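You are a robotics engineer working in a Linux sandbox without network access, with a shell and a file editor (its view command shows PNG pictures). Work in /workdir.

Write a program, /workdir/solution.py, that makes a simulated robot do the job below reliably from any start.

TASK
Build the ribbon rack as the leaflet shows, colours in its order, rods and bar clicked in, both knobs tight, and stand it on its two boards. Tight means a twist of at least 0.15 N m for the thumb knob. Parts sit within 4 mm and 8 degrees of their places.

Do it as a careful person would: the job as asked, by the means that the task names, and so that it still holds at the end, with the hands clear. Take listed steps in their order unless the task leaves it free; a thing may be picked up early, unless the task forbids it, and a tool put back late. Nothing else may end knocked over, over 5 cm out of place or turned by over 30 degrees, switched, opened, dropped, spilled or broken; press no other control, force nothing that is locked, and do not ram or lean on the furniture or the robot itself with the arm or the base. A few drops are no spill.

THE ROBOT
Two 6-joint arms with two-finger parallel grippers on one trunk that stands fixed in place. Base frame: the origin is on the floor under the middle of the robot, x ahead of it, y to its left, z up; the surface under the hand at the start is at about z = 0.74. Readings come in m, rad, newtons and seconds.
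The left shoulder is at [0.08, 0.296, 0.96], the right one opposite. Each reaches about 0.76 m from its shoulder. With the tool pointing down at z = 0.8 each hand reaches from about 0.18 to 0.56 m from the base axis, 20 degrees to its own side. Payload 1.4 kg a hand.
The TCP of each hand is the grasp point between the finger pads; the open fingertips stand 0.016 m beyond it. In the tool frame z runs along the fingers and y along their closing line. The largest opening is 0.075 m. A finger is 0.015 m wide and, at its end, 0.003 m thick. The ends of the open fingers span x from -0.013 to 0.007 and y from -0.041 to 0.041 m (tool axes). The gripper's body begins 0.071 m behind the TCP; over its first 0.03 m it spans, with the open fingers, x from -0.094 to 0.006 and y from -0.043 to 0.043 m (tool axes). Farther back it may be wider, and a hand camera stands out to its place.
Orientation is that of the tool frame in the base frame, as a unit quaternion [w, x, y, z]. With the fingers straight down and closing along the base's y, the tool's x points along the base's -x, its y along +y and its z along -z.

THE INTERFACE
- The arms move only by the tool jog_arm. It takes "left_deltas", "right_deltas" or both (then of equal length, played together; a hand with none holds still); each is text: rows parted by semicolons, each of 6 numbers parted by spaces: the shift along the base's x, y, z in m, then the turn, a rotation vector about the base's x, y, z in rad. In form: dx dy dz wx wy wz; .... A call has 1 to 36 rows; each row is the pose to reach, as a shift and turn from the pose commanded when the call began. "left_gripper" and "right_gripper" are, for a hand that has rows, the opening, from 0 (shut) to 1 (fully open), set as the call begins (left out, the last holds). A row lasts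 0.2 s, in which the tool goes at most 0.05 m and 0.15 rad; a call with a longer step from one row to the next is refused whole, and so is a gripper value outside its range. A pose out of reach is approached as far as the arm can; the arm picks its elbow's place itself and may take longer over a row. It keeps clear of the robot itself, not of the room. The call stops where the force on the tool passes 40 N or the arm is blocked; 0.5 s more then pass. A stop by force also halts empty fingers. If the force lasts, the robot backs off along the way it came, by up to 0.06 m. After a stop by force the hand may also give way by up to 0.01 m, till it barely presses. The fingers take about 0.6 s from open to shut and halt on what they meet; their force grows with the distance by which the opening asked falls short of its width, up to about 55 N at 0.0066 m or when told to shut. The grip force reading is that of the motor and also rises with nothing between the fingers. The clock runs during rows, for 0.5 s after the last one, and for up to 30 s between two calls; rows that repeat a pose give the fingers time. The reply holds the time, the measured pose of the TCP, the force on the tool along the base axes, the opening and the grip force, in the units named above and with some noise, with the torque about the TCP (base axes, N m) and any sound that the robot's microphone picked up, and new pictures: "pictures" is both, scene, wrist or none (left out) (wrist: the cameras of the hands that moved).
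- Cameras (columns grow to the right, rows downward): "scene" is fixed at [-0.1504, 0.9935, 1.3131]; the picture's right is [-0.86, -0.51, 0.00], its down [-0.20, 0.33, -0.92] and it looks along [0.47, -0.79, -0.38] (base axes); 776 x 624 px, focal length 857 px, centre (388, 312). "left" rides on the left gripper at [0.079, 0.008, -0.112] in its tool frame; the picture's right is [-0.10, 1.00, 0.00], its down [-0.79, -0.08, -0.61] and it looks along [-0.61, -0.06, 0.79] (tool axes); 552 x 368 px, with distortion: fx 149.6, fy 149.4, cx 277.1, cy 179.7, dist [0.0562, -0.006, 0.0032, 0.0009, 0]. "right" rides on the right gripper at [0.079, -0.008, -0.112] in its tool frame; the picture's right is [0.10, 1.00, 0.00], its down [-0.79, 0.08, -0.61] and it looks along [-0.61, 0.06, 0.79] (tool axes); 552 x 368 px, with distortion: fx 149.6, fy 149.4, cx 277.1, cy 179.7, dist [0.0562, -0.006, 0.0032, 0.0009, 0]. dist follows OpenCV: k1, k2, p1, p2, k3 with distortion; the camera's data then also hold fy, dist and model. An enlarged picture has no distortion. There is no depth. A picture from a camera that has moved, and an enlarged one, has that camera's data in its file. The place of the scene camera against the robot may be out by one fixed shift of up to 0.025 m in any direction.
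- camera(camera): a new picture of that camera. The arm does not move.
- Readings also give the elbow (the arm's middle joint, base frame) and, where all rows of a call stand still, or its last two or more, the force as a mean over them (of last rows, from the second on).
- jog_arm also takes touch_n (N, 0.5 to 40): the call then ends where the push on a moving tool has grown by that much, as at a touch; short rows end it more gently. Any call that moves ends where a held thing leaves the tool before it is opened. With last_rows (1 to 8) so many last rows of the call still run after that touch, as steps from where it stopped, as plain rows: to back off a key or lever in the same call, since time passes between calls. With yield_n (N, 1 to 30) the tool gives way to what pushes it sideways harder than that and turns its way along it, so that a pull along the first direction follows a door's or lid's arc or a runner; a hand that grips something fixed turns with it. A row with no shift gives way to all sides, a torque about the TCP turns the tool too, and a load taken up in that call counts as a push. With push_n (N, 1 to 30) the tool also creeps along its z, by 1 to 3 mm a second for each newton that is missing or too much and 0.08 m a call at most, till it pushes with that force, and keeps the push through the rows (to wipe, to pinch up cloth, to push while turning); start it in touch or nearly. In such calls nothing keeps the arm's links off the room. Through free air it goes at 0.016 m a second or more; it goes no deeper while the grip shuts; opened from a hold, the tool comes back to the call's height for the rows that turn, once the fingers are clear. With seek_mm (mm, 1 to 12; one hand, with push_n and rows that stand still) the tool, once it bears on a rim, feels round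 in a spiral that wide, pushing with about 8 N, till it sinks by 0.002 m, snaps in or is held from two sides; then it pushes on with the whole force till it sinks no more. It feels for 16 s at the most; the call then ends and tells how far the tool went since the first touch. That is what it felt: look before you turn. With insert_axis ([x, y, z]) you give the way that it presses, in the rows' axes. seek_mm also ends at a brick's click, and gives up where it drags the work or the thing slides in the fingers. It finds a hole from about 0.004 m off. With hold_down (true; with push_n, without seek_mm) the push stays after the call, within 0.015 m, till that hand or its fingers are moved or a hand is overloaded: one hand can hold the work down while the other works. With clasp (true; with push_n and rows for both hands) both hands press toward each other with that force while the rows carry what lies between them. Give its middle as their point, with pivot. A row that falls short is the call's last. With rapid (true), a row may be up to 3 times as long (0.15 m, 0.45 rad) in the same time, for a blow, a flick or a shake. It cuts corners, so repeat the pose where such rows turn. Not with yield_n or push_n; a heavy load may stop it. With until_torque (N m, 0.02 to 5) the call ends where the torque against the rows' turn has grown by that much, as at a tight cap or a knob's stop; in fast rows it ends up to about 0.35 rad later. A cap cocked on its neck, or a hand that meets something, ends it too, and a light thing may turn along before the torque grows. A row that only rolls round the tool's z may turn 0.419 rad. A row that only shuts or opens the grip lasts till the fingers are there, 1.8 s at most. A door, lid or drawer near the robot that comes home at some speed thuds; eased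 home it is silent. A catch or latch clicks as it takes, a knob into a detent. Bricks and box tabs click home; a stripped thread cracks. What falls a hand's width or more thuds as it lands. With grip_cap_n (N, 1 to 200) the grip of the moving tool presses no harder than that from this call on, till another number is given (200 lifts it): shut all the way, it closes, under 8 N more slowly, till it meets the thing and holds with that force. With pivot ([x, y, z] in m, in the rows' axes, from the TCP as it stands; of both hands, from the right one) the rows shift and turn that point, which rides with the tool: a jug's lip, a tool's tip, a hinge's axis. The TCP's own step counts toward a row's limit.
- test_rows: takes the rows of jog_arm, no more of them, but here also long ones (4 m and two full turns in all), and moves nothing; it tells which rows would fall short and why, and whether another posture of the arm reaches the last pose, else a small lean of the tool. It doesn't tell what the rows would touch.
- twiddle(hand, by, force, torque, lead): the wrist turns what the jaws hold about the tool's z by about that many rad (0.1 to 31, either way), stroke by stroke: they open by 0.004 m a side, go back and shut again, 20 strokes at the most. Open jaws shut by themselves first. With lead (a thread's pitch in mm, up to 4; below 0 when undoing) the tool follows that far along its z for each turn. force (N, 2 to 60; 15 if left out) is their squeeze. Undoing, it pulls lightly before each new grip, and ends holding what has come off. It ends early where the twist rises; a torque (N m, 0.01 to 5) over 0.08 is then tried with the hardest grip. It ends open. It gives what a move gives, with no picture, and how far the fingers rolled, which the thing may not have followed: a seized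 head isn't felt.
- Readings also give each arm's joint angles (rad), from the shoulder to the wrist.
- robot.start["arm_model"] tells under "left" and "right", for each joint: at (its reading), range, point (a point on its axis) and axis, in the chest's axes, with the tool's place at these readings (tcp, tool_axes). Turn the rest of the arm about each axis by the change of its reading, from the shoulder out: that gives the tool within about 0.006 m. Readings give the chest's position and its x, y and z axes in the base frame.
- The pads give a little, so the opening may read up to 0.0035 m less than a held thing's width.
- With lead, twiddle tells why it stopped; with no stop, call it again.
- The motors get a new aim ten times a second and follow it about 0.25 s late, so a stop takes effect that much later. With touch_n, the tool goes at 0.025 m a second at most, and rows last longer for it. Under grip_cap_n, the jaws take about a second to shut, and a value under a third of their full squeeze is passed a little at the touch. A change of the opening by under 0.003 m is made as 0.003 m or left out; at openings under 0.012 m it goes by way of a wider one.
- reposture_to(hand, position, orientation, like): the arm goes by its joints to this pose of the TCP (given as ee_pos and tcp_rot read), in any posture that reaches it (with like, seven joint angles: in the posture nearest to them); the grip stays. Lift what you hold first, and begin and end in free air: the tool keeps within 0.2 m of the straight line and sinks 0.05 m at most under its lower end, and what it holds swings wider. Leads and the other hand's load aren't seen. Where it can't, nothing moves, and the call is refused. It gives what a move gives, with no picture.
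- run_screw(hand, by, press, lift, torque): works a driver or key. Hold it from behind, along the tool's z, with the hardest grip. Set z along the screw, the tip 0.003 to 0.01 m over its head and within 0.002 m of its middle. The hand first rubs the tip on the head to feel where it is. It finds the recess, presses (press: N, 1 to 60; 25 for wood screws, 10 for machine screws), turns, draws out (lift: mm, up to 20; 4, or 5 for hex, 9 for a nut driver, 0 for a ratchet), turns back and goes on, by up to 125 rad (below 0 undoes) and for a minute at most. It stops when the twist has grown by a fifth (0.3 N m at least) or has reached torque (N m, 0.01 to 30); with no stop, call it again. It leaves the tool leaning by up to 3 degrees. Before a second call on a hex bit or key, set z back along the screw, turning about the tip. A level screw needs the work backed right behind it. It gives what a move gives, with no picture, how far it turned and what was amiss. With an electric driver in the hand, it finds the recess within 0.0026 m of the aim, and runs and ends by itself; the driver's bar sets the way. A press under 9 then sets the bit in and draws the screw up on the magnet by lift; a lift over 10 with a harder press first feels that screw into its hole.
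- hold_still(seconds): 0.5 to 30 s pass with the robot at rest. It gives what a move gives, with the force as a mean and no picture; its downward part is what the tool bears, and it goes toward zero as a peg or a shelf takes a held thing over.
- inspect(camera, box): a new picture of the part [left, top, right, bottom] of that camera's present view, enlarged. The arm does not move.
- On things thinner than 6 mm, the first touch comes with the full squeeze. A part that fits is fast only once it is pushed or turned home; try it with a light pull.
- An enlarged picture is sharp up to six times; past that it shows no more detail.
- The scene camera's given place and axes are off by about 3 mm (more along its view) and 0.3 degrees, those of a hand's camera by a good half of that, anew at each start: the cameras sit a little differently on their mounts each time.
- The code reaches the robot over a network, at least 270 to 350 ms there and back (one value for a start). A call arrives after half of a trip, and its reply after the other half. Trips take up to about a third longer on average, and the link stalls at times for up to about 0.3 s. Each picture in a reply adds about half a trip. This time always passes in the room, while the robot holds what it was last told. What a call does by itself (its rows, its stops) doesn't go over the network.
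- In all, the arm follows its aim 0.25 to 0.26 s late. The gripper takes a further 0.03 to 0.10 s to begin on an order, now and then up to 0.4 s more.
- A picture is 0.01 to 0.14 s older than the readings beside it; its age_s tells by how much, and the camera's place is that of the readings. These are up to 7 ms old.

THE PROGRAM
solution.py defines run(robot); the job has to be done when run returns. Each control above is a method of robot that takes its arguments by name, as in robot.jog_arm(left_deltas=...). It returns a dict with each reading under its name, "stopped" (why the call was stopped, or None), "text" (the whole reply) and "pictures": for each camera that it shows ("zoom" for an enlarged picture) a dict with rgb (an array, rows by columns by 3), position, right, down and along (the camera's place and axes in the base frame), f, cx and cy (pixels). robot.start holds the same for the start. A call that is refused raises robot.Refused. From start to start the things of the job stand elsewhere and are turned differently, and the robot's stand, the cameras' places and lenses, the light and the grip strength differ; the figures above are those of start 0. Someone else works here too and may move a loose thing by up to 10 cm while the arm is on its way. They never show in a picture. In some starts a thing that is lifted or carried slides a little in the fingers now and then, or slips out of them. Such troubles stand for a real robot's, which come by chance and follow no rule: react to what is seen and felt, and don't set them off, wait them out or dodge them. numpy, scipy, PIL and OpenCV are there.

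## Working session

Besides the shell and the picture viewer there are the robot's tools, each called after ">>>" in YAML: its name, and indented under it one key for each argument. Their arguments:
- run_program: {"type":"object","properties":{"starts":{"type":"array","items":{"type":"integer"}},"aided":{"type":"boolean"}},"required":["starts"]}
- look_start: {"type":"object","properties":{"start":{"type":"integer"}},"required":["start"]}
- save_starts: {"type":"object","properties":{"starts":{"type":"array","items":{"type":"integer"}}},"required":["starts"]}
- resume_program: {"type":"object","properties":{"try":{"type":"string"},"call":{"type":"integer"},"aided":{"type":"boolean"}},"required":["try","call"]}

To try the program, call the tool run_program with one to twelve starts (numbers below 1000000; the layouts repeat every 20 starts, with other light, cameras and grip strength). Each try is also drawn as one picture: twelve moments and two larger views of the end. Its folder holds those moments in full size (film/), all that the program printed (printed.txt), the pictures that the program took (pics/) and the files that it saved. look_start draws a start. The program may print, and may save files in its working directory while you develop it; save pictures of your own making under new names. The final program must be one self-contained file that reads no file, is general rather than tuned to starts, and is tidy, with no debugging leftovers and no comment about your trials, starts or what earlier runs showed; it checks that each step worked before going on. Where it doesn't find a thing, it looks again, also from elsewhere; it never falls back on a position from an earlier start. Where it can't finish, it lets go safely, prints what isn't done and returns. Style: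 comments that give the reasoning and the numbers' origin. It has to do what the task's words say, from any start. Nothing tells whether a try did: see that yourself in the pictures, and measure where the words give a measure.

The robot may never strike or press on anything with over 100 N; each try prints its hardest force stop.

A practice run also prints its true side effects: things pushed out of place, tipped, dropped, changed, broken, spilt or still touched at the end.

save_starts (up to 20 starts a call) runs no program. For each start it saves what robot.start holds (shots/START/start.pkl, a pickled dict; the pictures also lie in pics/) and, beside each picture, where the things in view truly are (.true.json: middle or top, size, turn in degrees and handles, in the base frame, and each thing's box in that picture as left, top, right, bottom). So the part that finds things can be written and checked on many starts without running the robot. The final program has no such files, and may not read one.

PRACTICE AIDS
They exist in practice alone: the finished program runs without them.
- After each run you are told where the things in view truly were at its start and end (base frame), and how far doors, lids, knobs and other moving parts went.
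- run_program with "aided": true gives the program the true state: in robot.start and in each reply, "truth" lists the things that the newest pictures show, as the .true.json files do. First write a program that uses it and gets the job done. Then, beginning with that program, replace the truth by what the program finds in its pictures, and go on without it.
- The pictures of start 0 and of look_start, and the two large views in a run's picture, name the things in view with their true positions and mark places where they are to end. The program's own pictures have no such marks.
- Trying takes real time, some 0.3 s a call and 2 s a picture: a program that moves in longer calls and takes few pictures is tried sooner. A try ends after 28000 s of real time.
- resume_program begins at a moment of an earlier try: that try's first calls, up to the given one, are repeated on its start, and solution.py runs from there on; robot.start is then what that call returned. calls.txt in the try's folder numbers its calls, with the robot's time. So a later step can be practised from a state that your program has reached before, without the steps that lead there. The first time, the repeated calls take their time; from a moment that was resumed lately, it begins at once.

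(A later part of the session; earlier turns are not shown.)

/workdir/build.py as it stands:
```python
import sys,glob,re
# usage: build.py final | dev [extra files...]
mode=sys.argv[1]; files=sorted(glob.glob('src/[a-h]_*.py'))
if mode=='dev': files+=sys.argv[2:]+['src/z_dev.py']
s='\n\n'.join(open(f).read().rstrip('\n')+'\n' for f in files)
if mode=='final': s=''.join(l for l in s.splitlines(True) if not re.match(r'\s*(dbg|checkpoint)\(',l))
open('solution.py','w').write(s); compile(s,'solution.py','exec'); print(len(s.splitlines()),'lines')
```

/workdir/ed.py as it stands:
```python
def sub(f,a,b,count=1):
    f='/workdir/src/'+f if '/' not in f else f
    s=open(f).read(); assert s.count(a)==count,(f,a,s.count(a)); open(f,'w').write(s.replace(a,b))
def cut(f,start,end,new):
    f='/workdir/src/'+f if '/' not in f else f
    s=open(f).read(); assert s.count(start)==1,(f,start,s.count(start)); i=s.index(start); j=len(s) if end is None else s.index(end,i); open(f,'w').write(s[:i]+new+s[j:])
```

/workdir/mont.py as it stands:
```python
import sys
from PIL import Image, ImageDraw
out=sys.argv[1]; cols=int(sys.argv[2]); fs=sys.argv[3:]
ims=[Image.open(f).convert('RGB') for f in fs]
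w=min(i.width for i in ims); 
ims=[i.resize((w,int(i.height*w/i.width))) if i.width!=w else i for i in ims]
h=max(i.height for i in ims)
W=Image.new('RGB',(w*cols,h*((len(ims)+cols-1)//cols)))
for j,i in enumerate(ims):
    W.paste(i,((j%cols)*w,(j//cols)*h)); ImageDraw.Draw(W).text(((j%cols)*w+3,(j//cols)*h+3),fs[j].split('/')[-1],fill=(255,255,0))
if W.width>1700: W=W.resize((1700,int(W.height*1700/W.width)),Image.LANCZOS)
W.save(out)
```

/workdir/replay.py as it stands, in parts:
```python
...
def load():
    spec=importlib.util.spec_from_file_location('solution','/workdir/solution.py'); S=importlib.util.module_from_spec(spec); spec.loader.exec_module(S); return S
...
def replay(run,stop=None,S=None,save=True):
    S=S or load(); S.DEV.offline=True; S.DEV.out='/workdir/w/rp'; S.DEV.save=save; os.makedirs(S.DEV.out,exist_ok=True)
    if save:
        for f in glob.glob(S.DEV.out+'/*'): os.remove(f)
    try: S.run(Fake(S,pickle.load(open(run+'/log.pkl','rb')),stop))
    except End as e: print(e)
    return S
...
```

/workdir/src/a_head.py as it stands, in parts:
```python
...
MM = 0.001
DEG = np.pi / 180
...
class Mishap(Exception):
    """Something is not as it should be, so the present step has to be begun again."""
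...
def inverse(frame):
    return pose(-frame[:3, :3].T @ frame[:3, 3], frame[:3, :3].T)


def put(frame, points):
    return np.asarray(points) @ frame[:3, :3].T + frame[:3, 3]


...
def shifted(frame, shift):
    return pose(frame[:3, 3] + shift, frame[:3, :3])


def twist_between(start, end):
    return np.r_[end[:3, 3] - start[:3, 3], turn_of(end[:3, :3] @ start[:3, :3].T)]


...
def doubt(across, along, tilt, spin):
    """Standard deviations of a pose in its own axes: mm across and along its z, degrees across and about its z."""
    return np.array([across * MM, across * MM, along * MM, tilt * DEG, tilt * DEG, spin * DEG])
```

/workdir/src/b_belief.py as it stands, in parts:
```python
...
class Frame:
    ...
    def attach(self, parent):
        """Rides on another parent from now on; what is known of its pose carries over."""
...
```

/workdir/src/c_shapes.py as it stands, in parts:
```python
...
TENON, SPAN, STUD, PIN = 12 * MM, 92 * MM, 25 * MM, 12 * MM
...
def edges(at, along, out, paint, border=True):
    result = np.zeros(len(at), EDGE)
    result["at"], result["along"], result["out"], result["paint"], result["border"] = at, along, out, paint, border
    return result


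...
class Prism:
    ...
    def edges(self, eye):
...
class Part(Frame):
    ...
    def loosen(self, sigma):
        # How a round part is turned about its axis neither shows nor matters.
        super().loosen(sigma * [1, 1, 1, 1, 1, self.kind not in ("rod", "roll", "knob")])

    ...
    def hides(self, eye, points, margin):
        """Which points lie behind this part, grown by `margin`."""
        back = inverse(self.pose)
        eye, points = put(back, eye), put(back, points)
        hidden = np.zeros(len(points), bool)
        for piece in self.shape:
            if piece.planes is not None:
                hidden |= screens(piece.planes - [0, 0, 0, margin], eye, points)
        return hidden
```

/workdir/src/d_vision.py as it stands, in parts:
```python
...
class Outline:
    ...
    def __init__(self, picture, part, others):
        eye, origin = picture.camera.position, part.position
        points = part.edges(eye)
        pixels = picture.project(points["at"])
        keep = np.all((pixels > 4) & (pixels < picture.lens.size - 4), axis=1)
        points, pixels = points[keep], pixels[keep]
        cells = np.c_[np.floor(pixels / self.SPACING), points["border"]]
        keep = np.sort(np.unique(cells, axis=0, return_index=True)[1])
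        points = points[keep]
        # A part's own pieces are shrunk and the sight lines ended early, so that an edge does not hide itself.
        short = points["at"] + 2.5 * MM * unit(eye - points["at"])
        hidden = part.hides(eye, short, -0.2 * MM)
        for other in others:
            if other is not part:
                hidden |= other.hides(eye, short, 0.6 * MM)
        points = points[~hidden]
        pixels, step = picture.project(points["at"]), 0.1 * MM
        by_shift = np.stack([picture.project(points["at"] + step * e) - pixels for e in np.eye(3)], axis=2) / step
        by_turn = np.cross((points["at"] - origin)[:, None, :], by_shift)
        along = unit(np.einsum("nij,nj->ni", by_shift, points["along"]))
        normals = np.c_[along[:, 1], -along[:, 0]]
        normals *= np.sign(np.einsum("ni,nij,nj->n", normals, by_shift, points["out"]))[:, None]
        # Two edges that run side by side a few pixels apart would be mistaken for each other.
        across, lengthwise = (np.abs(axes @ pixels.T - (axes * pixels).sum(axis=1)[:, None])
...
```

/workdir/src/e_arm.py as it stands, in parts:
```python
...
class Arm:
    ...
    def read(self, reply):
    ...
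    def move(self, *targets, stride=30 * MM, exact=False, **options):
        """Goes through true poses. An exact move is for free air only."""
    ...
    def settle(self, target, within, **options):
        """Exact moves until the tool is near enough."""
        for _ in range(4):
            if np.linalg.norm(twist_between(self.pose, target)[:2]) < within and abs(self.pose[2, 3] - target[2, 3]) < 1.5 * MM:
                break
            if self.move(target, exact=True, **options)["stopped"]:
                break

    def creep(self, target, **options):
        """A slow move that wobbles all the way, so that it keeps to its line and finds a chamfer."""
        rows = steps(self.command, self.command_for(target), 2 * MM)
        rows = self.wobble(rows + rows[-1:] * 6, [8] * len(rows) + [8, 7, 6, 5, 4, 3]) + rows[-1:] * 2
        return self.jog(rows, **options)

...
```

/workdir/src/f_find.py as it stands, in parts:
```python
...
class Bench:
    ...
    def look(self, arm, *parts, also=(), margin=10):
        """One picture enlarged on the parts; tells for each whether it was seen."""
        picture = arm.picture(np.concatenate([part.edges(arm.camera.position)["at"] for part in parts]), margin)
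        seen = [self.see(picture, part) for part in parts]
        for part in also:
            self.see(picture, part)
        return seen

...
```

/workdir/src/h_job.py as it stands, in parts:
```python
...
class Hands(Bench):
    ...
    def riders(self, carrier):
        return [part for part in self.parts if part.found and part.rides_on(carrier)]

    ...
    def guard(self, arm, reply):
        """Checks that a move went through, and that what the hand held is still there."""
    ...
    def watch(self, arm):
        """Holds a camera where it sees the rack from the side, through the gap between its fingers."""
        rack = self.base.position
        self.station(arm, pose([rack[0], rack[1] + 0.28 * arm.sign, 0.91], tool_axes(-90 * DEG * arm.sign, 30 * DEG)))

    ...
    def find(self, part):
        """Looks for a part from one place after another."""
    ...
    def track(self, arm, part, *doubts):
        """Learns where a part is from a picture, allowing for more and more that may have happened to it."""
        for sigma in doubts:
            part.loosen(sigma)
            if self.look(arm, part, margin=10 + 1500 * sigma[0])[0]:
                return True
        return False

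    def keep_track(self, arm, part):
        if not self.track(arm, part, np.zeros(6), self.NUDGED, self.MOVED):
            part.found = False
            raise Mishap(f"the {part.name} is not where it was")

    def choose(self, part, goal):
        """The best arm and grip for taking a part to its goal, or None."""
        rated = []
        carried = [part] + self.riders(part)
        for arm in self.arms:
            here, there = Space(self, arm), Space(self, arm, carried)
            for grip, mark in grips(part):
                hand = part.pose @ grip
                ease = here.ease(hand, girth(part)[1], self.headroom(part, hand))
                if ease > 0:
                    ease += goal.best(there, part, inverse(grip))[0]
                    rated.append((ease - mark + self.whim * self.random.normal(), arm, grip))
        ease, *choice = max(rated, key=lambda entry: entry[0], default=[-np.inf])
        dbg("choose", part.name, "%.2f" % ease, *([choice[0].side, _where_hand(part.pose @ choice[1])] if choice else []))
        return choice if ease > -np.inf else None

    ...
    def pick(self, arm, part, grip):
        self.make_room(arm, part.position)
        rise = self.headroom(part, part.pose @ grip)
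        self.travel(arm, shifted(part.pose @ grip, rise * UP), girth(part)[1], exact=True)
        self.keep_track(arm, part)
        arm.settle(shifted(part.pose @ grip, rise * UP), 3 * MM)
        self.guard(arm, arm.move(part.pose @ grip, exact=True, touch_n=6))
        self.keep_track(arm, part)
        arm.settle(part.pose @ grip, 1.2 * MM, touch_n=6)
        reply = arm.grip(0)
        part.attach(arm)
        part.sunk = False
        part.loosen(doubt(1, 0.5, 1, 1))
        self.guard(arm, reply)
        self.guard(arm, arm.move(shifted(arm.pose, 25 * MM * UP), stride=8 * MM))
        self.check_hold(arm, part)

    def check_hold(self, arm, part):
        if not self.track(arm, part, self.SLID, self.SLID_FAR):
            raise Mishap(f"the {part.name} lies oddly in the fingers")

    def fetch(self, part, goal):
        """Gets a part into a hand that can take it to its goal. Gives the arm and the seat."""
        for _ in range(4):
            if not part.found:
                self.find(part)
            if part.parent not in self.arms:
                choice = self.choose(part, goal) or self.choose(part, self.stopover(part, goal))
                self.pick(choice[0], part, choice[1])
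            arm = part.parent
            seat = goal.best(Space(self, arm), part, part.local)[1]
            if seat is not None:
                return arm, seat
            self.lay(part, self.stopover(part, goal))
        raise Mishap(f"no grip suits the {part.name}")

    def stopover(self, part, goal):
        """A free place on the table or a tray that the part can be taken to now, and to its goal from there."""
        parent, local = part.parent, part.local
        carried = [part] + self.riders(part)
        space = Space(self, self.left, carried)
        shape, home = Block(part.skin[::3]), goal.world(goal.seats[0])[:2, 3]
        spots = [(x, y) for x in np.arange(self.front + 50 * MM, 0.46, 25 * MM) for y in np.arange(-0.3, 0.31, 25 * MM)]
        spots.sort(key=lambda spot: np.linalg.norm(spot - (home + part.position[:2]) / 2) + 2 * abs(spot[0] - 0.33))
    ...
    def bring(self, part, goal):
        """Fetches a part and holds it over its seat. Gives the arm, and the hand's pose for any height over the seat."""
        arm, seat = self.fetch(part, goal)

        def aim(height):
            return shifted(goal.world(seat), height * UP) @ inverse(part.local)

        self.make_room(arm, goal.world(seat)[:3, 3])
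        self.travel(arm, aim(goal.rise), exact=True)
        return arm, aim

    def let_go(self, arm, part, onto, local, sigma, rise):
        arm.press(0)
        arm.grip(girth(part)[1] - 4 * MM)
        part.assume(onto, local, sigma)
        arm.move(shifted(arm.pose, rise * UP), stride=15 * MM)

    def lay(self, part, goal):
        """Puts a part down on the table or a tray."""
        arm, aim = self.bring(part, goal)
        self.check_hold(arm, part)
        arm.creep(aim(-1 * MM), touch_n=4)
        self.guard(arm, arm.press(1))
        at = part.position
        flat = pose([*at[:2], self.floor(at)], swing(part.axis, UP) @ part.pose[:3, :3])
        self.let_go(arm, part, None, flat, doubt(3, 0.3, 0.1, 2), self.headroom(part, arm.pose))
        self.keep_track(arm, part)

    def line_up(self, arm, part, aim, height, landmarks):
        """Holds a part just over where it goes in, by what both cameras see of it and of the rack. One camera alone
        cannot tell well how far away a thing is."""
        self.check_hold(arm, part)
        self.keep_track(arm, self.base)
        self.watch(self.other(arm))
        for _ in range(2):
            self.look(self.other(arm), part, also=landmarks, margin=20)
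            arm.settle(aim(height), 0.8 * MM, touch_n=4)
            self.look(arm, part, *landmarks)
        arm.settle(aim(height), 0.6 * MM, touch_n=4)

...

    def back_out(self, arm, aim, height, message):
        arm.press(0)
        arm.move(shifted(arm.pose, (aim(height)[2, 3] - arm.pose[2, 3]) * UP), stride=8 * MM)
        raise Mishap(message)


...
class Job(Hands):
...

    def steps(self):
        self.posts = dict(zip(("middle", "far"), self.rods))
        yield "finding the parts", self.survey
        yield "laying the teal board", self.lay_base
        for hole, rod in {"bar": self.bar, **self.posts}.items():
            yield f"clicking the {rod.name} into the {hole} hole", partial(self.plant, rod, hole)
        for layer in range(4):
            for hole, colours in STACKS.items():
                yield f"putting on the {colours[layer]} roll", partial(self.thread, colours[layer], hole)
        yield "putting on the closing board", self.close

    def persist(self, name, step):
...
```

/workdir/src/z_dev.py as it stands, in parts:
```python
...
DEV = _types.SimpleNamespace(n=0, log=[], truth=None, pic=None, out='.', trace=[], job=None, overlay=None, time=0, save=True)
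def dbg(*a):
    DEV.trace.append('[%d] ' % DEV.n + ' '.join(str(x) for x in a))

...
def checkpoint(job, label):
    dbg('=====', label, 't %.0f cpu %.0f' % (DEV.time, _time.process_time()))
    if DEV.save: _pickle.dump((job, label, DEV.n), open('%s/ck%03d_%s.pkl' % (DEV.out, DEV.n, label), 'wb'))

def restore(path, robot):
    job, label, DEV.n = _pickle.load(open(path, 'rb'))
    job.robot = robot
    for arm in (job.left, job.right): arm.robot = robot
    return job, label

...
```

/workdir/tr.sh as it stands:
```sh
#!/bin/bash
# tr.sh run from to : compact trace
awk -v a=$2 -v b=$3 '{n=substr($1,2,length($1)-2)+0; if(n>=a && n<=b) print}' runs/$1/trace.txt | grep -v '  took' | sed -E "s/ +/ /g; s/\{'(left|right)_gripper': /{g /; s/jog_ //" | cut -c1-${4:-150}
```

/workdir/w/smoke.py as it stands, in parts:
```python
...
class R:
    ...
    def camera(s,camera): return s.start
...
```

```bash
cd /workdir && ./tr.sh 015_start14 40 95 170 | grep -v "match" 
```

```text
[40] ===== clicking_the_guide_bar_into_the_bar_hole t 61 cpu 4
[40] choose guide bar 5.78 right [ 450. -182. 825.] yaw -17 pitch 22
[41] ~ r 26r [ 130.1 -172.1 101. ] 26.7° {g 0.367} -> [ 451.4 -182.4 895.3] F [-1. 0. 0.] w 27.3 t68 
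[43] ~ r 14r [-1.8 -3.7 -0.9] 0.5° -> [ 449. -186.1 894.2] F [ 0. -0. 0.] w 27.3 t72 
[44] ~ r 16r [ -0.4 -0.3 -70.3] 0.1° {'touch_n': 6} -> [ 449.1 -184.9 824.6] F [-0. 0. -0.] w 27.3 t79 
[46] ~ r 14r [ 0.2 -0.8 -0.8] 0.2° {'touch_n': 6} -> [ 448.8 -187.8 822.5] F [ 0. 0. -0.] w 27.3 t83 
[47] ~ r 14r [0.2 0.8 0.6] 0.0° {'touch_n': 6} -> [ 448.9 -186.5 823.4] F [ 0. -0. 0.] w 27.3 t86 
[48] ~ r 1r [0. 0. 0.] 0.0° {g 0.0} -> [ 448.9 -186.5 823.4] F [ 0. 0. -0.] w 9.6 t88 
[49] ~ r 7r [ 0. -0.1 24.9] 0.1° -> [ 447. -187.1 844.7] F [ 0. -1. -1.] w 9.6 t90 
[51] ~ r 36r [-192.3 171. -0.4] 122.0° -> [257. -16.4 848.7] F [ 1. -1. -1.] w 9.6 t99 
[54] ~ l 22r [ 37.4 -174.7 -60.9] 91.5° {g 1.0} -> [325.5 267. 915.7] F [0. 0. 0.] w 75.0 t105 
[56] ~ r 14r [ -0.2 4.1 -11.2] 0.4° {'touch_n': 4} -> [255.9 -12.9 836.3] F [-0. -0. 0.] w 9.6 t110 
[57] ~ r 14r [0.5 0.5 0.6] 0.1° {'touch_n': 4} -> [256.5 -11.9 837.2] F [-1. -0. -0.] w 9.6 t114 
[61] ~ r 13r [-0.2 0.5 -9.3] 0.3° -> [256.9 -10.9 831.5] F [-1. -1. 0.] w 9.6 t119 
[61] feel [0. 0.] [0.45 0.59 3.56]
[63] ~ r 4r [ 0.1 -0.2 8.4] 0.1° -> [255.6 -12.4 833.7] F [ 0. 0. -0.] w 9.6 t121 
[64] ~ r 13r [ 1.4 0. -8. ] 0.0° -> [257.6 -9.9 832.7] F [ 0. -1. 1.] w 9.6 t125 
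[64] feel [1.5 0. ] [-0.43 1.77 4.44]
[66] ~ r 4r [-0.3 0.6 7.7] 0.1° -> [255.9 -12.5 833.7] F [-0. -0. -1.] w 9.6 t127 
[67] ~ r 13r [-2.7 1. -8. ] 0.0° -> [256.7 -9.3 832.5] F [ 1. -0. 1.] w 9.6 t130 
[67] feel [-1.15 0.96] [1.61 0.88 4.52]
[69] ~ r 4r [-0.6 0.4 7.9] 0.1° -> [254.1 -10.4 833.1] F [ 0. 0. -1.] w 9.6 t133 
[70] ~ r 13r [ 1.4 -2.5 -8. ] 0.0° -> [255.6 -10.8 832.5] F [-0. -0. 3.] w 9.6 t136 
[70] feel [ 0.26 -1.48] [-0.24 1.41 4.61]
[72] ~ r 4r [1.6 0.3 8.4] 0.3° -> [255.7 -12.2 834. ] F [ 1. -0. -0.] w 9.6 t138 
[73] ~ r 13r [ 0.4 2.8 -8. ] 0.0° -> [257.6 -9.3 832.5] F [1. 0. 3.] w 9.6 t142 
[73] feel [0.75 1.3 ] [-0.09 -0.12 4.2 ]
[75] ~ r 4r [ 0. -0.1 8. ] 0.0° -> [256.6 -10.8 833.4] F [-0. 0. -1.] w 9.6 t144 
[76] ~ r 13r [-2.2 -1.8 -8. ] 0.0° -> [257.2 -9.8 832.6] F [-1. -0. 2.] w 9.6 t148 
[76] feel [-1.41 -0.51] [1.7 1.27 4.32]
[78] ~ r 4r [-0.4 -0.2 7.8] 0.1° -> [254.8 -12. 833. ] F [ 0. 0. -0.] w 9.6 t150 
[79] ~ r 13r [ 2.7 -0. -8. ] 0.0° -> [258.4 -9.6 832.7] F [-0. -0. 2.] w 9.6 t153 
[79] feel [ 1.41 -0.51] [0.55 1.69 4.6 ]
[81] ~ r 4r [-0.2 -0.3 7.8] 0.0° -> [256.7 -12.8 833.3] F [0. 1. 0.] w 9.6 t156 
[82] ~ r 13r [ 1.5 0.5 -8. ] 0.0° -> [258.9 -9.8 832.6] F [ 0. -1. 2.] w 9.6 t159 
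[82] feel [3. 0.] [-0.32 1.31 4.72]
[84] ~ r 4r [-0.5 0.6 8.3] 0.2° -> [258. -10.9 833.9] F [ 0. 1. -0.] w 9.6 t162 
[85] ~ r 13r [-5.3 2. -8. ] 0.0° -> [254.7 -7.6 832.8] F [ 0. -0. 2.] w 9.6 t165 
[85] feel [-2.3 1.93] [1.13 1.08 4.6 ]
[87] ~ r 4r [-0.3 -0.2 7.8] 0.0° -> [253.3 -9.4 834.6] F [ 0. 0. -1.] w 9.6 t167 
[88] ~ r 13r [ 2.8 -4.9 -8. ] 0.0° -> [256. -12.6 828.4] F [ 0. -0. -0.] w 9.6 t171 
[88] feel [ 0.52 -2.95] [-0. 1.16 0.4 ]
[89] ~ r 13r [ 0.1 1.1 -8. ] 0.4° -> [256.3 -12.1 821.9] F [-0. -1. 1.] w 9.6 t174 
[89] proud 0.8992398744068764
[90] ~ r 15r [-18.2 -32. -26.2] 8.2° -> [255.6 -13.6 819.7] F [-0. 0. 12.] T [-0.14 0.03 -0.01] w 9.6 t178 heard: snap
[91] ~ r 15r [17.9 31. 25.8] 8.0° -> [255.7 -12.9 821.1] F [ 0. -0. -0.] w 9.6 t182 
[92] ~ r 1r [0. 0. 0.] 0.0° {g 0.313} -> [256.3 -12.5 821.9] F [-0. 0. -0.] w 23.7 t183 
[93] ~ r 8r [ 1.2 0.8 72.2] 0.2° -> [258.2 -11.8 890.8] F [ 0. 1. -0.] w 23.7 t186 
[95] ===== clicking_the_rod_into_the_middle_hole t 186 cpu 6
[95] choose rod 5.56 right [ 451. -295. 824.] yaw 1 pitch 32
```

```bash
cd /workdir && cat > w/e2.py <<'EOF'
import sys; sys.path.insert(0,'/workdir')
from ed import *
sub('d_vision.py','''        eye, origin = picture.camera.position, part.position
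        points = part.edges(eye)
''','''        eye, origin = picture.camera.position, part.position
        # Rods that are clicked into a board are matched along with it, as the rolls come to hide most of the board.
        whole = [part] + [other for other in others if other.parent is part and other.kind == "rod"]
        points = np.concatenate([piece.edges(eye) for piece in whole])
''')
sub('d_vision.py','''        hidden = part.hides(eye, short, -0.2 * MM)
        for other in others:
            if other is not part:
                hidden |= other.hides(eye, short, 0.6 * MM)
''','''        hidden = np.zeros(len(points), bool)
        for other in {*whole, *others}:
            hidden |= other.hides(eye, short, (-0.2 if other in whole else 0.6) * MM)
''')
sub('f_find.py','''        picture = arm.picture(np.concatenate([part.edges(arm.camera.position)["at"] for part in parts]), margin)
''','''        shown = [*parts, *(rod for rod in [self.bar, *self.rods] if rod.parent in parts)]
        picture = arm.picture(np.concatenate([part.edges(arm.camera.position)["at"] for part in shown]), margin)
''')
sub('h_job.py','''        for sigma in doubts:
            part.loosen(sigma)
            if self.look(arm, part, margin=10 + 1500 * sigma[0])[0]:
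                return True
        return False
''','''        before = self.belief.cov.copy()
        for sigma in doubts:
            part.loosen(sigma)
            if self.look(arm, part, margin=10 + 1500 * sigma[0])[0]:
                return True
        self.belief.cov = before
        return False
''')
sub('h_job.py','''    def choose(self, part, goal):''','''    def confirm(self, arm, part):
        """Checks that a part sits on the rack as it should, with either camera."""
        for eye in (arm, self.other(arm)):
            if self.track(eye, self.base, np.zeros(6), self.NUDGED, self.MOVED) and self.look(eye, part)[0]:
                return
        part.attach(None)
        part.found = False
        raise Mishap(f"the {part.name} does not sit as it should")

    def choose(self, part, goal):''')
cut('h_job.py','''        self.check_hold(arm, part)
        self.keep_track(arm, self.base)
        self.watch(self.other(arm))''','''    def back_out''','''        self.check_hold(arm, part)
        self.watch(self.other(arm))
        if not any([self.track(eye, self.base, np.zeros(6), self.NUDGED, self.MOVED) for eye in self.arms]):
            self.base.found = False
            raise Mishap("the rack is not where it was")
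        for _ in range(2):
            self.look(self.other(arm), part, also=landmarks, margin=30)
            arm.settle(aim(height), 0.8 * MM, touch_n=4)
            self.look(arm, part, *landmarks)
        arm.settle(aim(height), 0.6 * MM, touch_n=4)

    def feel_in(self, arm, aim, mouth):
        """Lowers a part 5 mm into a fit whose rim it meets at the height `mouth`. If it stops on the rim, the soft arm
        presses with only 3 N; then spots round about are tried."""
        stray = np.zeros(2)     # how far the joints' friction takes the hand off its line
        for shift in [np.zeros(2)] * 2 + [radius * np.array([np.cos(angle), np.sin(angle)])
                                          for radius in (1.5 * MM, 3 * MM) for angle in np.arange(6) * 140 * DEG]:
            self.guard(arm, arm.creep(shifted(aim(mouth - 5 * MM), [*shift - stray, 0])))
            miss = twist_between(aim(mouth - 5 * MM), arm.pose)
            dbg("feel", shift * 1e3, stray * 1e3, miss[:3] * 1e3)
            if miss[2] < 2 * MM:
                return True
            stray += 0.6 * (miss[:2] - shift)
            self.look(self.other(arm), self.riders(arm)[0], also=[self.base])
            arm.move(shifted(aim(mouth + 3 * MM), [*shift - stray, 0]))
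        return False

''')
sub('h_job.py','''        self.keep_track(arm, self.base)
        self.keep_track(arm, rod)
''','''        self.confirm(arm, rod)
''')
sub('h_job.py','''        self.keep_track(arm, self.base)
        self.keep_track(arm, roll)
''','''        self.confirm(arm, roll)
''')
cut('h_job.py','''        arm.creep(aim(-1 * MM), touch_n=4)
        dbg("lid at"''','''    def steps(self)''','''        if not (self.feel_in(arm, aim, STUD) and self.feel_in(arm, aim, PIN)):
            self.back_out(arm, aim, STUD + 15 * MM, "the closing board did not go onto the studs")
        self.guard(arm, arm.creep(aim(-2 * MM)))
        self.base.loosen(doubt(1, 0, 0, 1))
        dbg("lid at", put(inverse(self.base.pose), self.lid.position) * 1e3)
        self.let_go(arm, self.lid, self.base, seat, doubt(0.5, 0.5, 0.5, 0.5), 45 * MM)
        self.confirm(arm, self.lid)

''')
sub('h_job.py','''        arm, seat = self.fetch(part, goal)

''','''        if goal.onto is not None and not self.base.found:
            self.find(self.base)
        arm, seat = self.fetch(part, goal)

''')
EOF
python w/e2.py
cat > w/x_resume.py <<'EOF'
def run(robot):
    path, until = (open('/workdir/w/resume.txt').read().split() + [None])[:2]
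    job, label = restore('/workdir/runs/' + path, robot)
    go = False
    for name, step in job.steps():
        tag = name.replace(" ", "_")
        go = go or tag == label
        if go:
            checkpoint(job, tag)
            if until and until in tag: return
            job.persist(name, step)
    checkpoint(job, "end")
EOF
echo "015_start14/ck174_putting_on_the_red_roll.pkl" > w/resume.txt
python build.py dev w/x_resume.py
cat > w/t6.py <<'EOF'
# re-match the failed looks offline with the composite outline
import sys,pickle; sys.path.insert(0,'/workdir')
import replay, numpy as np
S=replay.load(); S.DEV.out='/workdir/w/rp'
job,label,n=pickle.load(open('/workdir/runs/015_start0/ck134_putting_on_the_purple_roll.pkl','rb'))
log=pickle.load(open('/workdir/runs/015_start0/log.pkl','rb'))
print([ (i,l[0]) for i,l in enumerate(log) if i>=157])
EOF
python w/t6.py
```

```text
1646 lines
[(157, 'jog_arm'), (158, 'jog_arm'), (159, 'jog_arm'), (160, 'jog_arm'), (161, 'inspect'), (162, 'inspect'), (163, 'inspect')]
```

>>> resume_program:
  try: "015_start14"
  call: 174
  aided: true

```text
start 14: the program ran to its end; ended at 902 s after 225 calls; force stops 0; side effects: none; picture: runs/016_start14/film.png
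truly, at the start (base frame, m): rack end board middle [0.343, 0.007, 0.747], turned -67.0 degrees; closing board middle [0.307, -0.209, 0.751], turned -88.0 degrees; ribbon roll middle [0.311, 0.169, 0.753], turned -90.0 degrees; ribbon roll middle [0.475, 0.252, 0.755], turned -90.0 degrees; ribbon roll middle [0.229, 0.253, 0.756], turned -90.0 degrees; ribbon roll middle [0.393, 0.168, 0.757], turned -90.0 degrees; ribbon roll middle [0.311, 0.253, 0.757], turned -90.0 degrees; ribbon roll middle [0.229, 0.169, 0.756], turned -90.0 degrees; ribbon roll middle [0.393, 0.252, 0.755], turned -90.0 degrees; ribbon roll middle [0.475, 0.168, 0.753], turned -90.0 degrees; reel rod middle [0.454, -0.242, 0.81], turned -88.0 degrees; thumb knob middle [0.289, -0.419, 0.747], turned -146.0 degrees; reel rod middle [0.455, -0.297, 0.81], turned -88.0 degrees; thumb knob middle [0.514, -0.342, 0.747], turned -72.0 degrees; guide bar middle [0.452, -0.187, 0.804], turned -88.0 degrees; reel tray middle [0.352, 0.211, 0.745], turned -90.0 degrees
truly, at the end (base frame, m): rack end board middle [0.322, -0.013, 0.747], turned -91.0 degrees; closing board middle [0.323, -0.013, 0.853], turned -91.0 degrees; ribbon roll middle [0.306, -0.01, 0.763], turned -86.0 degrees; ribbon roll middle [0.305, -0.01, 0.783], turned -129.0 degrees; ribbon roll middle [0.306, -0.01, 0.806], turned 124.0 degrees; ribbon roll middle [0.306, -0.01, 0.831], turned -116.0 degrees; ribbon roll middle [0.372, -0.01, 0.767], turned -88.0 degrees; ribbon roll middle [0.372, -0.01, 0.792], turned -13.0 degrees; ribbon roll middle [0.371, -0.011, 0.815], turned -84.0 degrees; ribbon roll middle [0.372, -0.011, 0.835], turned -123.0 degrees; reel rod middle [0.372, -0.011, 0.807], turned 3.0 degrees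; thumb knob middle [0.289, -0.419, 0.747], turned -146.0 degrees; reel rod middle [0.306, -0.01, 0.807], turned -14.0 degrees; thumb knob middle [0.514, -0.342, 0.747], turned -72.0 degrees; guide bar middle [0.254, -0.009, 0.8], turned 33.0 degrees; reel tray middle [0.352, 0.211, 0.745], turned -90.0 degrees
While putting on the pink roll: the pink roll is not where it was.
While putting on the closing board: the closing board is not in the fingers.
calls 399 pics 114 cpu 25
```

View /workdir/runs/016_start14/film.png

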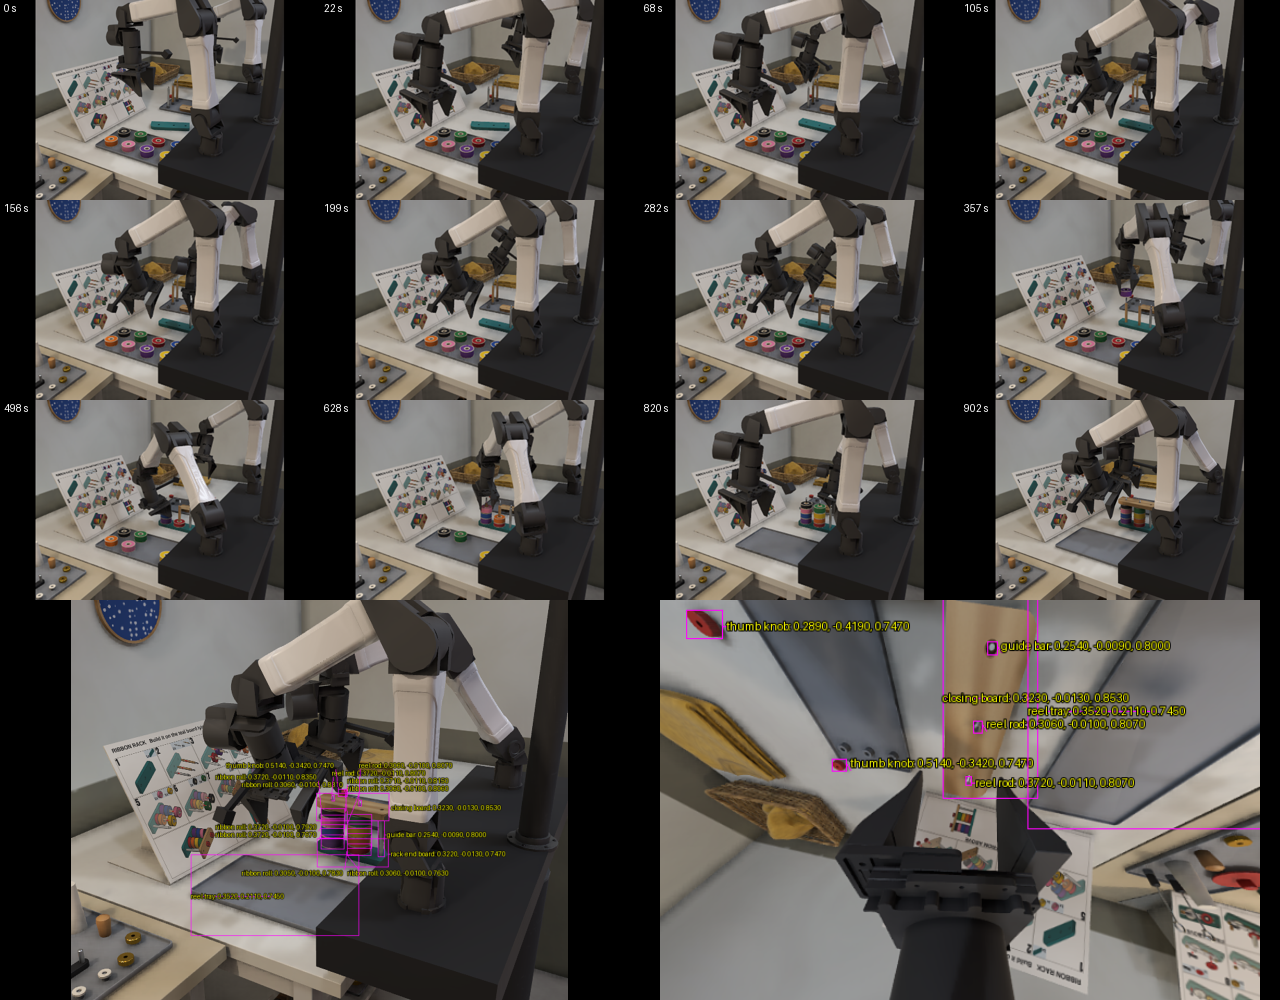

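```bash
cd /workdir; grep -n "=====\|MISHAP\|roll at\|feel\|choose\|find" runs/016_start14/trace.txt | cut -c1-150; ls runs/016_start14/*.pkl
```

```text
1:[174] ===== putting_on_the_red_roll t 0 cpu 0
2:[174] choose red roll 5.38 left [303. 175. 764.] yaw -50 pitch 18
47:[194] roll at [-0.01  0.16 37.53] wanted 36.00000000000003
55:[199] ===== putting_on_the_blue_roll t 446 cpu 3
56:[199] choose blue roll 4.56 left [224. 171. 765.] yaw -18 pitch -18
99:[217] roll at [-0.36  0.67 27.07] wanted 26.000000000000004
107:[222] ===== putting_on_the_orange_roll t 501 cpu 6
108:[222] choose orange roll 5.44 left [465. 258. 764.] yaw -6 pitch 18
153:[241] roll at [-0.05 -0.5  39.85] wanted 38.00000000000002
161:[246] ===== putting_on_the_pink_roll t 558 cpu 9
162:[246] choose pink roll 5.45 left [382. 257. 764.] yaw -6 pitch 18
170:[252] MISHAP the pink roll is not where it was
171:[252] find pink roll
175:[255] choose pink roll 5.69 left [384. 260. 764.] yaw -52 pitch 18
222:[275] roll at [ 0.31 -0.21 51.91] wanted 50.0
230:[280] ===== putting_on_the_yellow_roll t 636 cpu 13
231:[280] choose yellow roll 3.85 left [223. 255. 765.] yaw -20 pitch -18
275:[299] roll at [ 0.93 -0.74 42.78] wanted 40.0
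283:[304] ===== putting_on_the_black_roll t 691 cpu 15
284:[304] choose black roll 5.76 left [466. 174. 764.] yaw -8 pitch 18
329:[322] roll at [ 0.78  0.04 74.06] wanted 72.00000000000001
337:[327] ===== putting_on_the_green_roll t 742 cpu 18
338:[327] choose green roll 5.84 left [385. 174. 765.] yaw -20 pitch 8
384:[346] roll at [ 0.58  0.23 65.77] wanted 64.0
392:[351] ===== putting_on_the_closing_board t 797 cpu 21
393:[351] choose closing board 5.71 right [ 303. -207.  764.] yaw 2 pitch 10
407:[361] MISHAP the closing board is not in the fingers
408:[361] find closing board
413:[364] choose closing board 5.40 right [ 314. -164.  765.] yaw 2 pitch 10
472:[389] feel [0. 0.] [0. 0.] [0.14 0.18 0.7 ]
474:[390] feel [0. 0.] [0. 0.] [0.83 0.3  5.06]
481:[393] feel [0. 0.] [0.5  0.18] [ 0.49 -0.03  1.18]
491:[399] ===== end t 901 cpu 25
runs/016_start14/ck174_putting_on_the_red_roll.pkl
runs/016_start14/ck199_putting_on_the_blue_roll.pkl
runs/016_start14/ck222_putting_on_the_orange_roll.pkl
runs/016_start14/ck246_putting_on_the_pink_roll.pkl
runs/016_start14/ck280_putting_on_the_yellow_roll.pkl
runs/016_start14/ck304_putting_on_the_black_roll.pkl
runs/016_start14/ck327_putting_on_the_green_roll.pkl
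runs/016_start14/ck351_putting_on_the_closing_board.pkl
runs/016_start14/ck399_end.pkl
runs/016_start14/log.pkl
```

```bash
cd /workdir && ./tr.sh 016_start14 246 257 170; echo; ./tr.sh 016_start14 351 399 170; python mont.py w/m.png 3 runs/016_start14/v250.jpg runs/016_start14/v353.jpg runs/016_start14/v35[6-9].jpg runs/016_start14/v36[0-4].jpg
```

```text
[246] match orange roll q 0.91 n 204 s 1.4 mm [-0.3 -0.4 -0.8] deg [0. 0.1 0. ] f 904
[246] ===== putting_on_the_pink_roll t 558 cpu 9
[246] choose pink roll 5.45 left [382. 257. 764.] yaw -6 pitch 18
[247] ~ l 29r [ 92.7 271.3 -115.2] 39.5° {g 0.907} -> [390. 249.2 800.2] F [ 0. -0. -0.] w 68.4 t566 
[248] match pink roll q 0.69 n 251 s 0.8 mm [-0.5 -0.5 -0. ] deg [ 0.1 -0.1 0.1] f 902
[249] ~ l 15r [ -0.1 -0.4 -31.1] 0.2° {'touch_n': 6} -> [390.3 249.2 767.6] F [ 0. -1. 0.] w 68.4 t572 
[250] match pink roll q 0.28 n 251 s 1.2 mm [ 0.3 0.8 -0.3] deg [ 0. -0.1 -0. ] f 902
[251] match pink roll q 0.26 n 248 s 0.6 mm [ 0.2 0.8 -0.2] deg [ 0. -0.2 0. ] f 870
[252] match pink roll q 0.29 n 230 s 0.6 mm [ 0.6 0.8 -0.5] deg [-0. -0.3 0. ] f 656
[252] MISHAP the pink roll is not where it was
[252] find pink roll
[253] ~ l 18r [-83. -37.8 226.4] 8.5° -> [307.1 211.1 993.8] F [-0. 0. -1.] w 68.4 t578 
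[255] match pink roll q 0.95 n 159 s 0.4 mm [-3.8 -0.9 -0.3] deg [ 0.1 -0. 0. ] f 904
[255] choose pink roll 5.69 left [384. 260. 764.] yaw -52 pitch 18
[256] ~ l 26r [ 86.5 41.3 -196.3] 51.9° {g 0.907} -> [392.9 252.2 798.1] F [-1. 0. -0.] w 68.4 t586 
[257] match pink roll q 0.93 n 253 s 0.4 mm [-0.2 -0.4 -0. ] deg [-0.1 -0.1 0. ] f 900

[351] match green roll q 0.91 n 237 s 1.1 mm [ 0.3 -0.5 -0.5] deg [-0. 0. 0.] f 902
[351] ===== putting_on_the_closing_board t 797 cpu 21
[351] choose closing board 5.71 right [ 303. -207. 764.] yaw 2 pitch 10
[352] ~ l 24r [-12.2 468. 62.6] 45.6° {g 1.0} -> [287.2 444. 977.1] F [-0. -1. 0.] w 75.0 t804 
[353] ~ r 32r [ -15.7 82.1 -114. ] 89.8° {g 0.987} -> [ 302.3 -208.8 795.8] F [-0. 0. 0.] w 75.0 t811 
[354] match closing board q 0.88 n 314 s 1.5 mm [ 0.5 -0.9 -0.5] deg [-0.2 0.1 -0.3] f 326
[355] ~ r 14r [ 0.7 -1.1 -1.7] 0.2° -> [ 302.8 -210. 793.7] F [-1. 0. -1.] w 75.0 t816 
[356] ~ r 14r [ -0.1 -0. -29.9] 0.1° {'touch_n': 6} -> [ 303.1 -209.7 763.7] F [-1. 0. -0.] w 75.0 t820 
[357] match closing board q 0.88 n 336 s 0.8 mm [ 0.3 -0.3 -0.5] deg [-0.1 -0. -0.1] f 306
[358] ~ r 1r [0. 0. 0.] 0.0° {g 0.0} -> [ 303. -209.6 763.7] F [0. 0. 1.] w 57.3 t823 
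[359] ~ r 7r [ 0.2 0.2 24.9] 0.1° -> [ 301.1 -210.2 784.8] F [-0. 0. -2.] w 57.3 t825 
[360] match closing board q 0.92 n 317 s 0.4 mm [ 0. 0.5 -0.1] deg [-0.1 0. 0. ] f 302
[361] ~ r 27r [ 16.1 195.5 118.2] 2.6° -> [ 292.4 -132.3 844.2] F [-0. -0. -0.] w 0.0 t828 stopped in row 7 (right hand): the held thing left the tool; the commanded pose
[361] MISHAP the closing board is not in the fingers
[361] find closing board
[362] ~ r 14r [ 8.7 -90.4 145.1] 3.0° -> [ 301. -221.8 988.8] F [-0. 0. -0.] w 0.0 t831 
[364] match closing board q 0.84 n 142 s 3.9 mm [-1.2 -0.3 4. ] deg [ 0.3 -0.5 0. ] f 410
[364] match closing board q 0.19 n 142 s 0.3 mm [0.5 1. 0.1] deg [ 0.1 -0. 0.2] f 410
[364] choose closing board 5.40 right [ 314. -164. 765.] yaw 2 pitch 10
[365] ~ r 26r [ 13.8 55.8 -192.2] 2.2° {g 0.987} -> [ 315. -167.8 797.6] F [ 0. -0. -1.] w 73.8 t839 
[366] match closing board q 0.62 n 252 s 3.4 mm [-0.5 1.6 3.2] deg [0.1 0.3 0.3] f 279
[367] ~ r 14r [ -0.6 2.2 -29.2] 0.6° {'touch_n': 6} -> [ 314.7 -165.2 767.8] F [-1. 0. 0.] w 73.8 t844 
[368] match closing board q 0.51 n 256 s 2.4 mm [0.1 0. 1.9] deg [ 0.1 -0. 0. ] f 256
[369] match closing board q 0.58 n 242 s 2.6 mm [ 0.1 -0. 2.3] deg [ 0.2 -0.3 -0. ] f 246
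[370] match closing board q 0.62 n 224 s 2.2 mm [0.1 0.1 2.6] deg [ 0.6 -0.4 0. ] f 226
[371] ~ r 14r [-0.2 -0.4 2. ] 0.6° {'touch_n': 6} -> [ 314.4 -165. 770.3] F [1. 0. 0.] w 73.8 t850 
[372] ~ r 1r [0. 0. 0.] 0.0° {g 0.0} -> [ 314.4 -165.5 770.3] F [ 0. -1. 1.] w 58.5 t852 
[373] ~ r 7r [ 0.2 -0.3 25.1] 0.2° -> [ 310.5 -167. 791.8] F [-0. -0. -2.] w 58.5 t854 
[374] match closing board q 0.92 n 238 s 5.7 mm [-0.2 1.3 -0.1] deg [9.5 0.6 0.4] f 252
[375] match closing board q 0.94 n 230 s 1.1 mm [-0.2 1.5 0.1] deg [11. 0.8 0.4] f 238
[376] ~ r 25r [ 24.6 154.4 114.1] 11.6° -> [339. -10.2 906.9] F [ 0. -0. -1.] w 58.5 t861 
[377] match closing board q 1.00 n 231 s 0.3 mm [-0. -0. -0.2] deg [-0. 0.1 -0. ] f 251
[378] ~ l 23r [ 40. -179.8 -61.8] 91.9° {g 1.0} -> [326.5 266.1 915.6] F [-1. 1. 0.] w 75.0 t867 
[379] match teal board q 0.81 n 408 s 1.2 mm [-0.8 0.3 0.7] deg [-0.1 0.1 -0.2] f 800
[380] match teal board unseen 0
[381] match teal board unseen 0
[382] match teal board unseen 0
[383] match closing board q 0.61 n 220 s 1.7 mm [-0.7 1.7 -0.3] deg [ 0.5 -0. -0.1] f 657
[383] match teal board q 0.70 n 164 s 1.7 mm [-0.2 -0.3 0.1] deg [0. 0.1 0. ] f 657
[383] match guide bar q 0.85 n 78 s 1.6 mm [-0.1 0. 0.3] deg [ 0.1 0.1 -0. ] f 657
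[383] match rod q 0.71 n 33 s 0.7 mm [-0. 0. -0.1] deg [-0. -0. -0.] f 657
[383] match rod q 0.69 n 34 s 0.6 mm [-0. -0. -0.1] deg [-0. -0. 0.] f 657
[384] ~ r 14r [ 0.7 -2.2 -10. ] 0.6° {'touch_n': 4} -> [339.1 -13.2 896.6] F [-0. -0. -1.] w 58.5 t874 
[385] ~ r 14r [0.4 0.4 0.7] 0.1° {'touch_n': 4} -> [339.1 -13. 896.4] F [ 1. 0. -0.] w 58.5 t878 
[386] match closing board q 0.96 n 240 s 0.4 mm [-0. 0. -0.] deg [-0.1 -0. -0. ] f 254
[386] match teal board unseen 0
[386] match guide bar unseen 0
[386] match rod unseen 0
[386] match rod unseen 0
[387] match closing board q 0.77 n 212 s 0.5 mm [ 0.2 0.3 -0.1] deg [ 0.1 -0. 0. ] f 662
[387] match teal board q 0.80 n 170 s 0.5 mm [ 0.1 -0. 0. ] deg [-0. -0. 0.] f 662
[387] match guide bar q 0.84 n 85 s 1.3 mm [ 0.1 0.1 -0.2] deg [ 0. 0. -0.] f 662
[387] match rod q 0.72 n 28 s 1.8 mm [ 0. -0. 0.3] deg [0.1 0. 0. ] f 662
[387] match rod q 0.87 n 28 s 1.4 mm [-0. 0. -0.2] deg [-0.1 0. 0. ] f 662
[388] match closing board q 0.95 n 241 s 0.3 mm [-0. 0. 0.] deg [-0. -0. -0.] f 254
[388] match teal board unseen 0
[388] match guide bar unseen 0
[388] match rod unseen 0
[388] match rod unseen 0
[389] ~ r 13r [ 0.1 -0.1 -8.1] 0.1° -> [339.6 -12.7 889.5] F [-1. -1. -1.] w 58.5 t883 
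[389] feel [0. 0.] [0. 0.] [0.14 0.18 0.7 ]
[390] ~ r 15r [ -0.1 0.2 -13. ] 0.0° -> [340.2 -12.4 880.8] F [0. 1. 2.] w 58.5 t887 
[390] feel [0. 0.] [0. 0.] [0.83 0.3 5.06]
[391] match closing board q 0.83 n 285 s 1.0 mm [-0. -0.6 0.2] deg [-0.1 0.1 0. ] f 903
[391] match teal board q 0.74 n 142 s 1.9 mm [0.1 0.1 0.2] deg [ 0.1 -0. 0. ] f 903
[392] ~ r 4r [-0.4 0.5 7.8] 0.2° -> [339.7 -12.8 884.2] F [ 0. -0. -2.] w 58.5 t889 
[393] ~ r 12r [-0.1 0. -8. ] 0.0° -> [339.8 -12.1 876.8] F [ 0. -0. -0.] w 58.5 t893 
[393] feel [0. 0.] [0.5 0.18] [ 0.49 -0.03 1.18]
[394] ~ r 13r [ 0.4 0.2 -9. ] 0.0° -> [339.8 -11.9 869.2] F [ 0. -0. -0.] w 58.5 t896 
[394] lid at [ -0.14 0.63 106.54]
[395] ~ r 4r [0.6 0.1 2.6] 0.2° -> [340.4 -12. 870.9] F [-1. 0. -1.] w 58.5 t898 
[396] ~ r 1r [0. 0. 0.] 0.0° {g 0.933} -> [340.3 -11.9 871.3] F [-1. 0. -0.] w 70.5 t899 
[397] ~ r 7r [ 0.9 -0.2 47.1] 0.2° -> [340.4 -13.5 916.8] F [ 0. -1. -0.] w 70.5 t901 
[398] match teal board q 0.86 n 20 s 0.8 mm [ 0.2 -0.8 -0.4] deg [-0.1 0.1 0.1] f 309
[399] match closing board q 0.89 n 251 s 2.0 mm [0.7 0.2 0.8] deg [-0.3 -0.1 -0.2] f 288
[399] ===== end t 901 cpu 25Traceback (most recent call last):
  File "/workdir/mont.py", line 4, in <module>
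    ims=[Image.open(f).convert('RGB') for f in fs]
         ~~~~~~~~~~^^^
    fp = builtins.open(filename, "rb")
FileNotFoundError: [Errno 2] No such file or directory: 'runs/016_start14/v353.jpg'
```

```bash
cd /workdir && python mont.py w/m.png 3 runs/016_start14/v{248,250,257,368,375,387}.jpg; ls runs/016_start14/pics | sed -n 1,5p; grep -a "left the tool" runs/016_start14/trace.txt | cut -c1-600
```

```text
210_zoom.json
210_zoom.png
212_zoom.json
212_zoom.png
215_zoom.json
[361]   ~ jog_ r 27r [ 16.1 195.5 118.2] 2.6°  -> [ 292.4 -132.3  844.2] F [-0. -0. -0.] w 0.0 t828 stopped in row 7 (right hand): the held thing left the tool; the commanded pose is now the measured one stopped in row 7 (right hand): the held thing left the tool; the commanded pose is now the measured one
```

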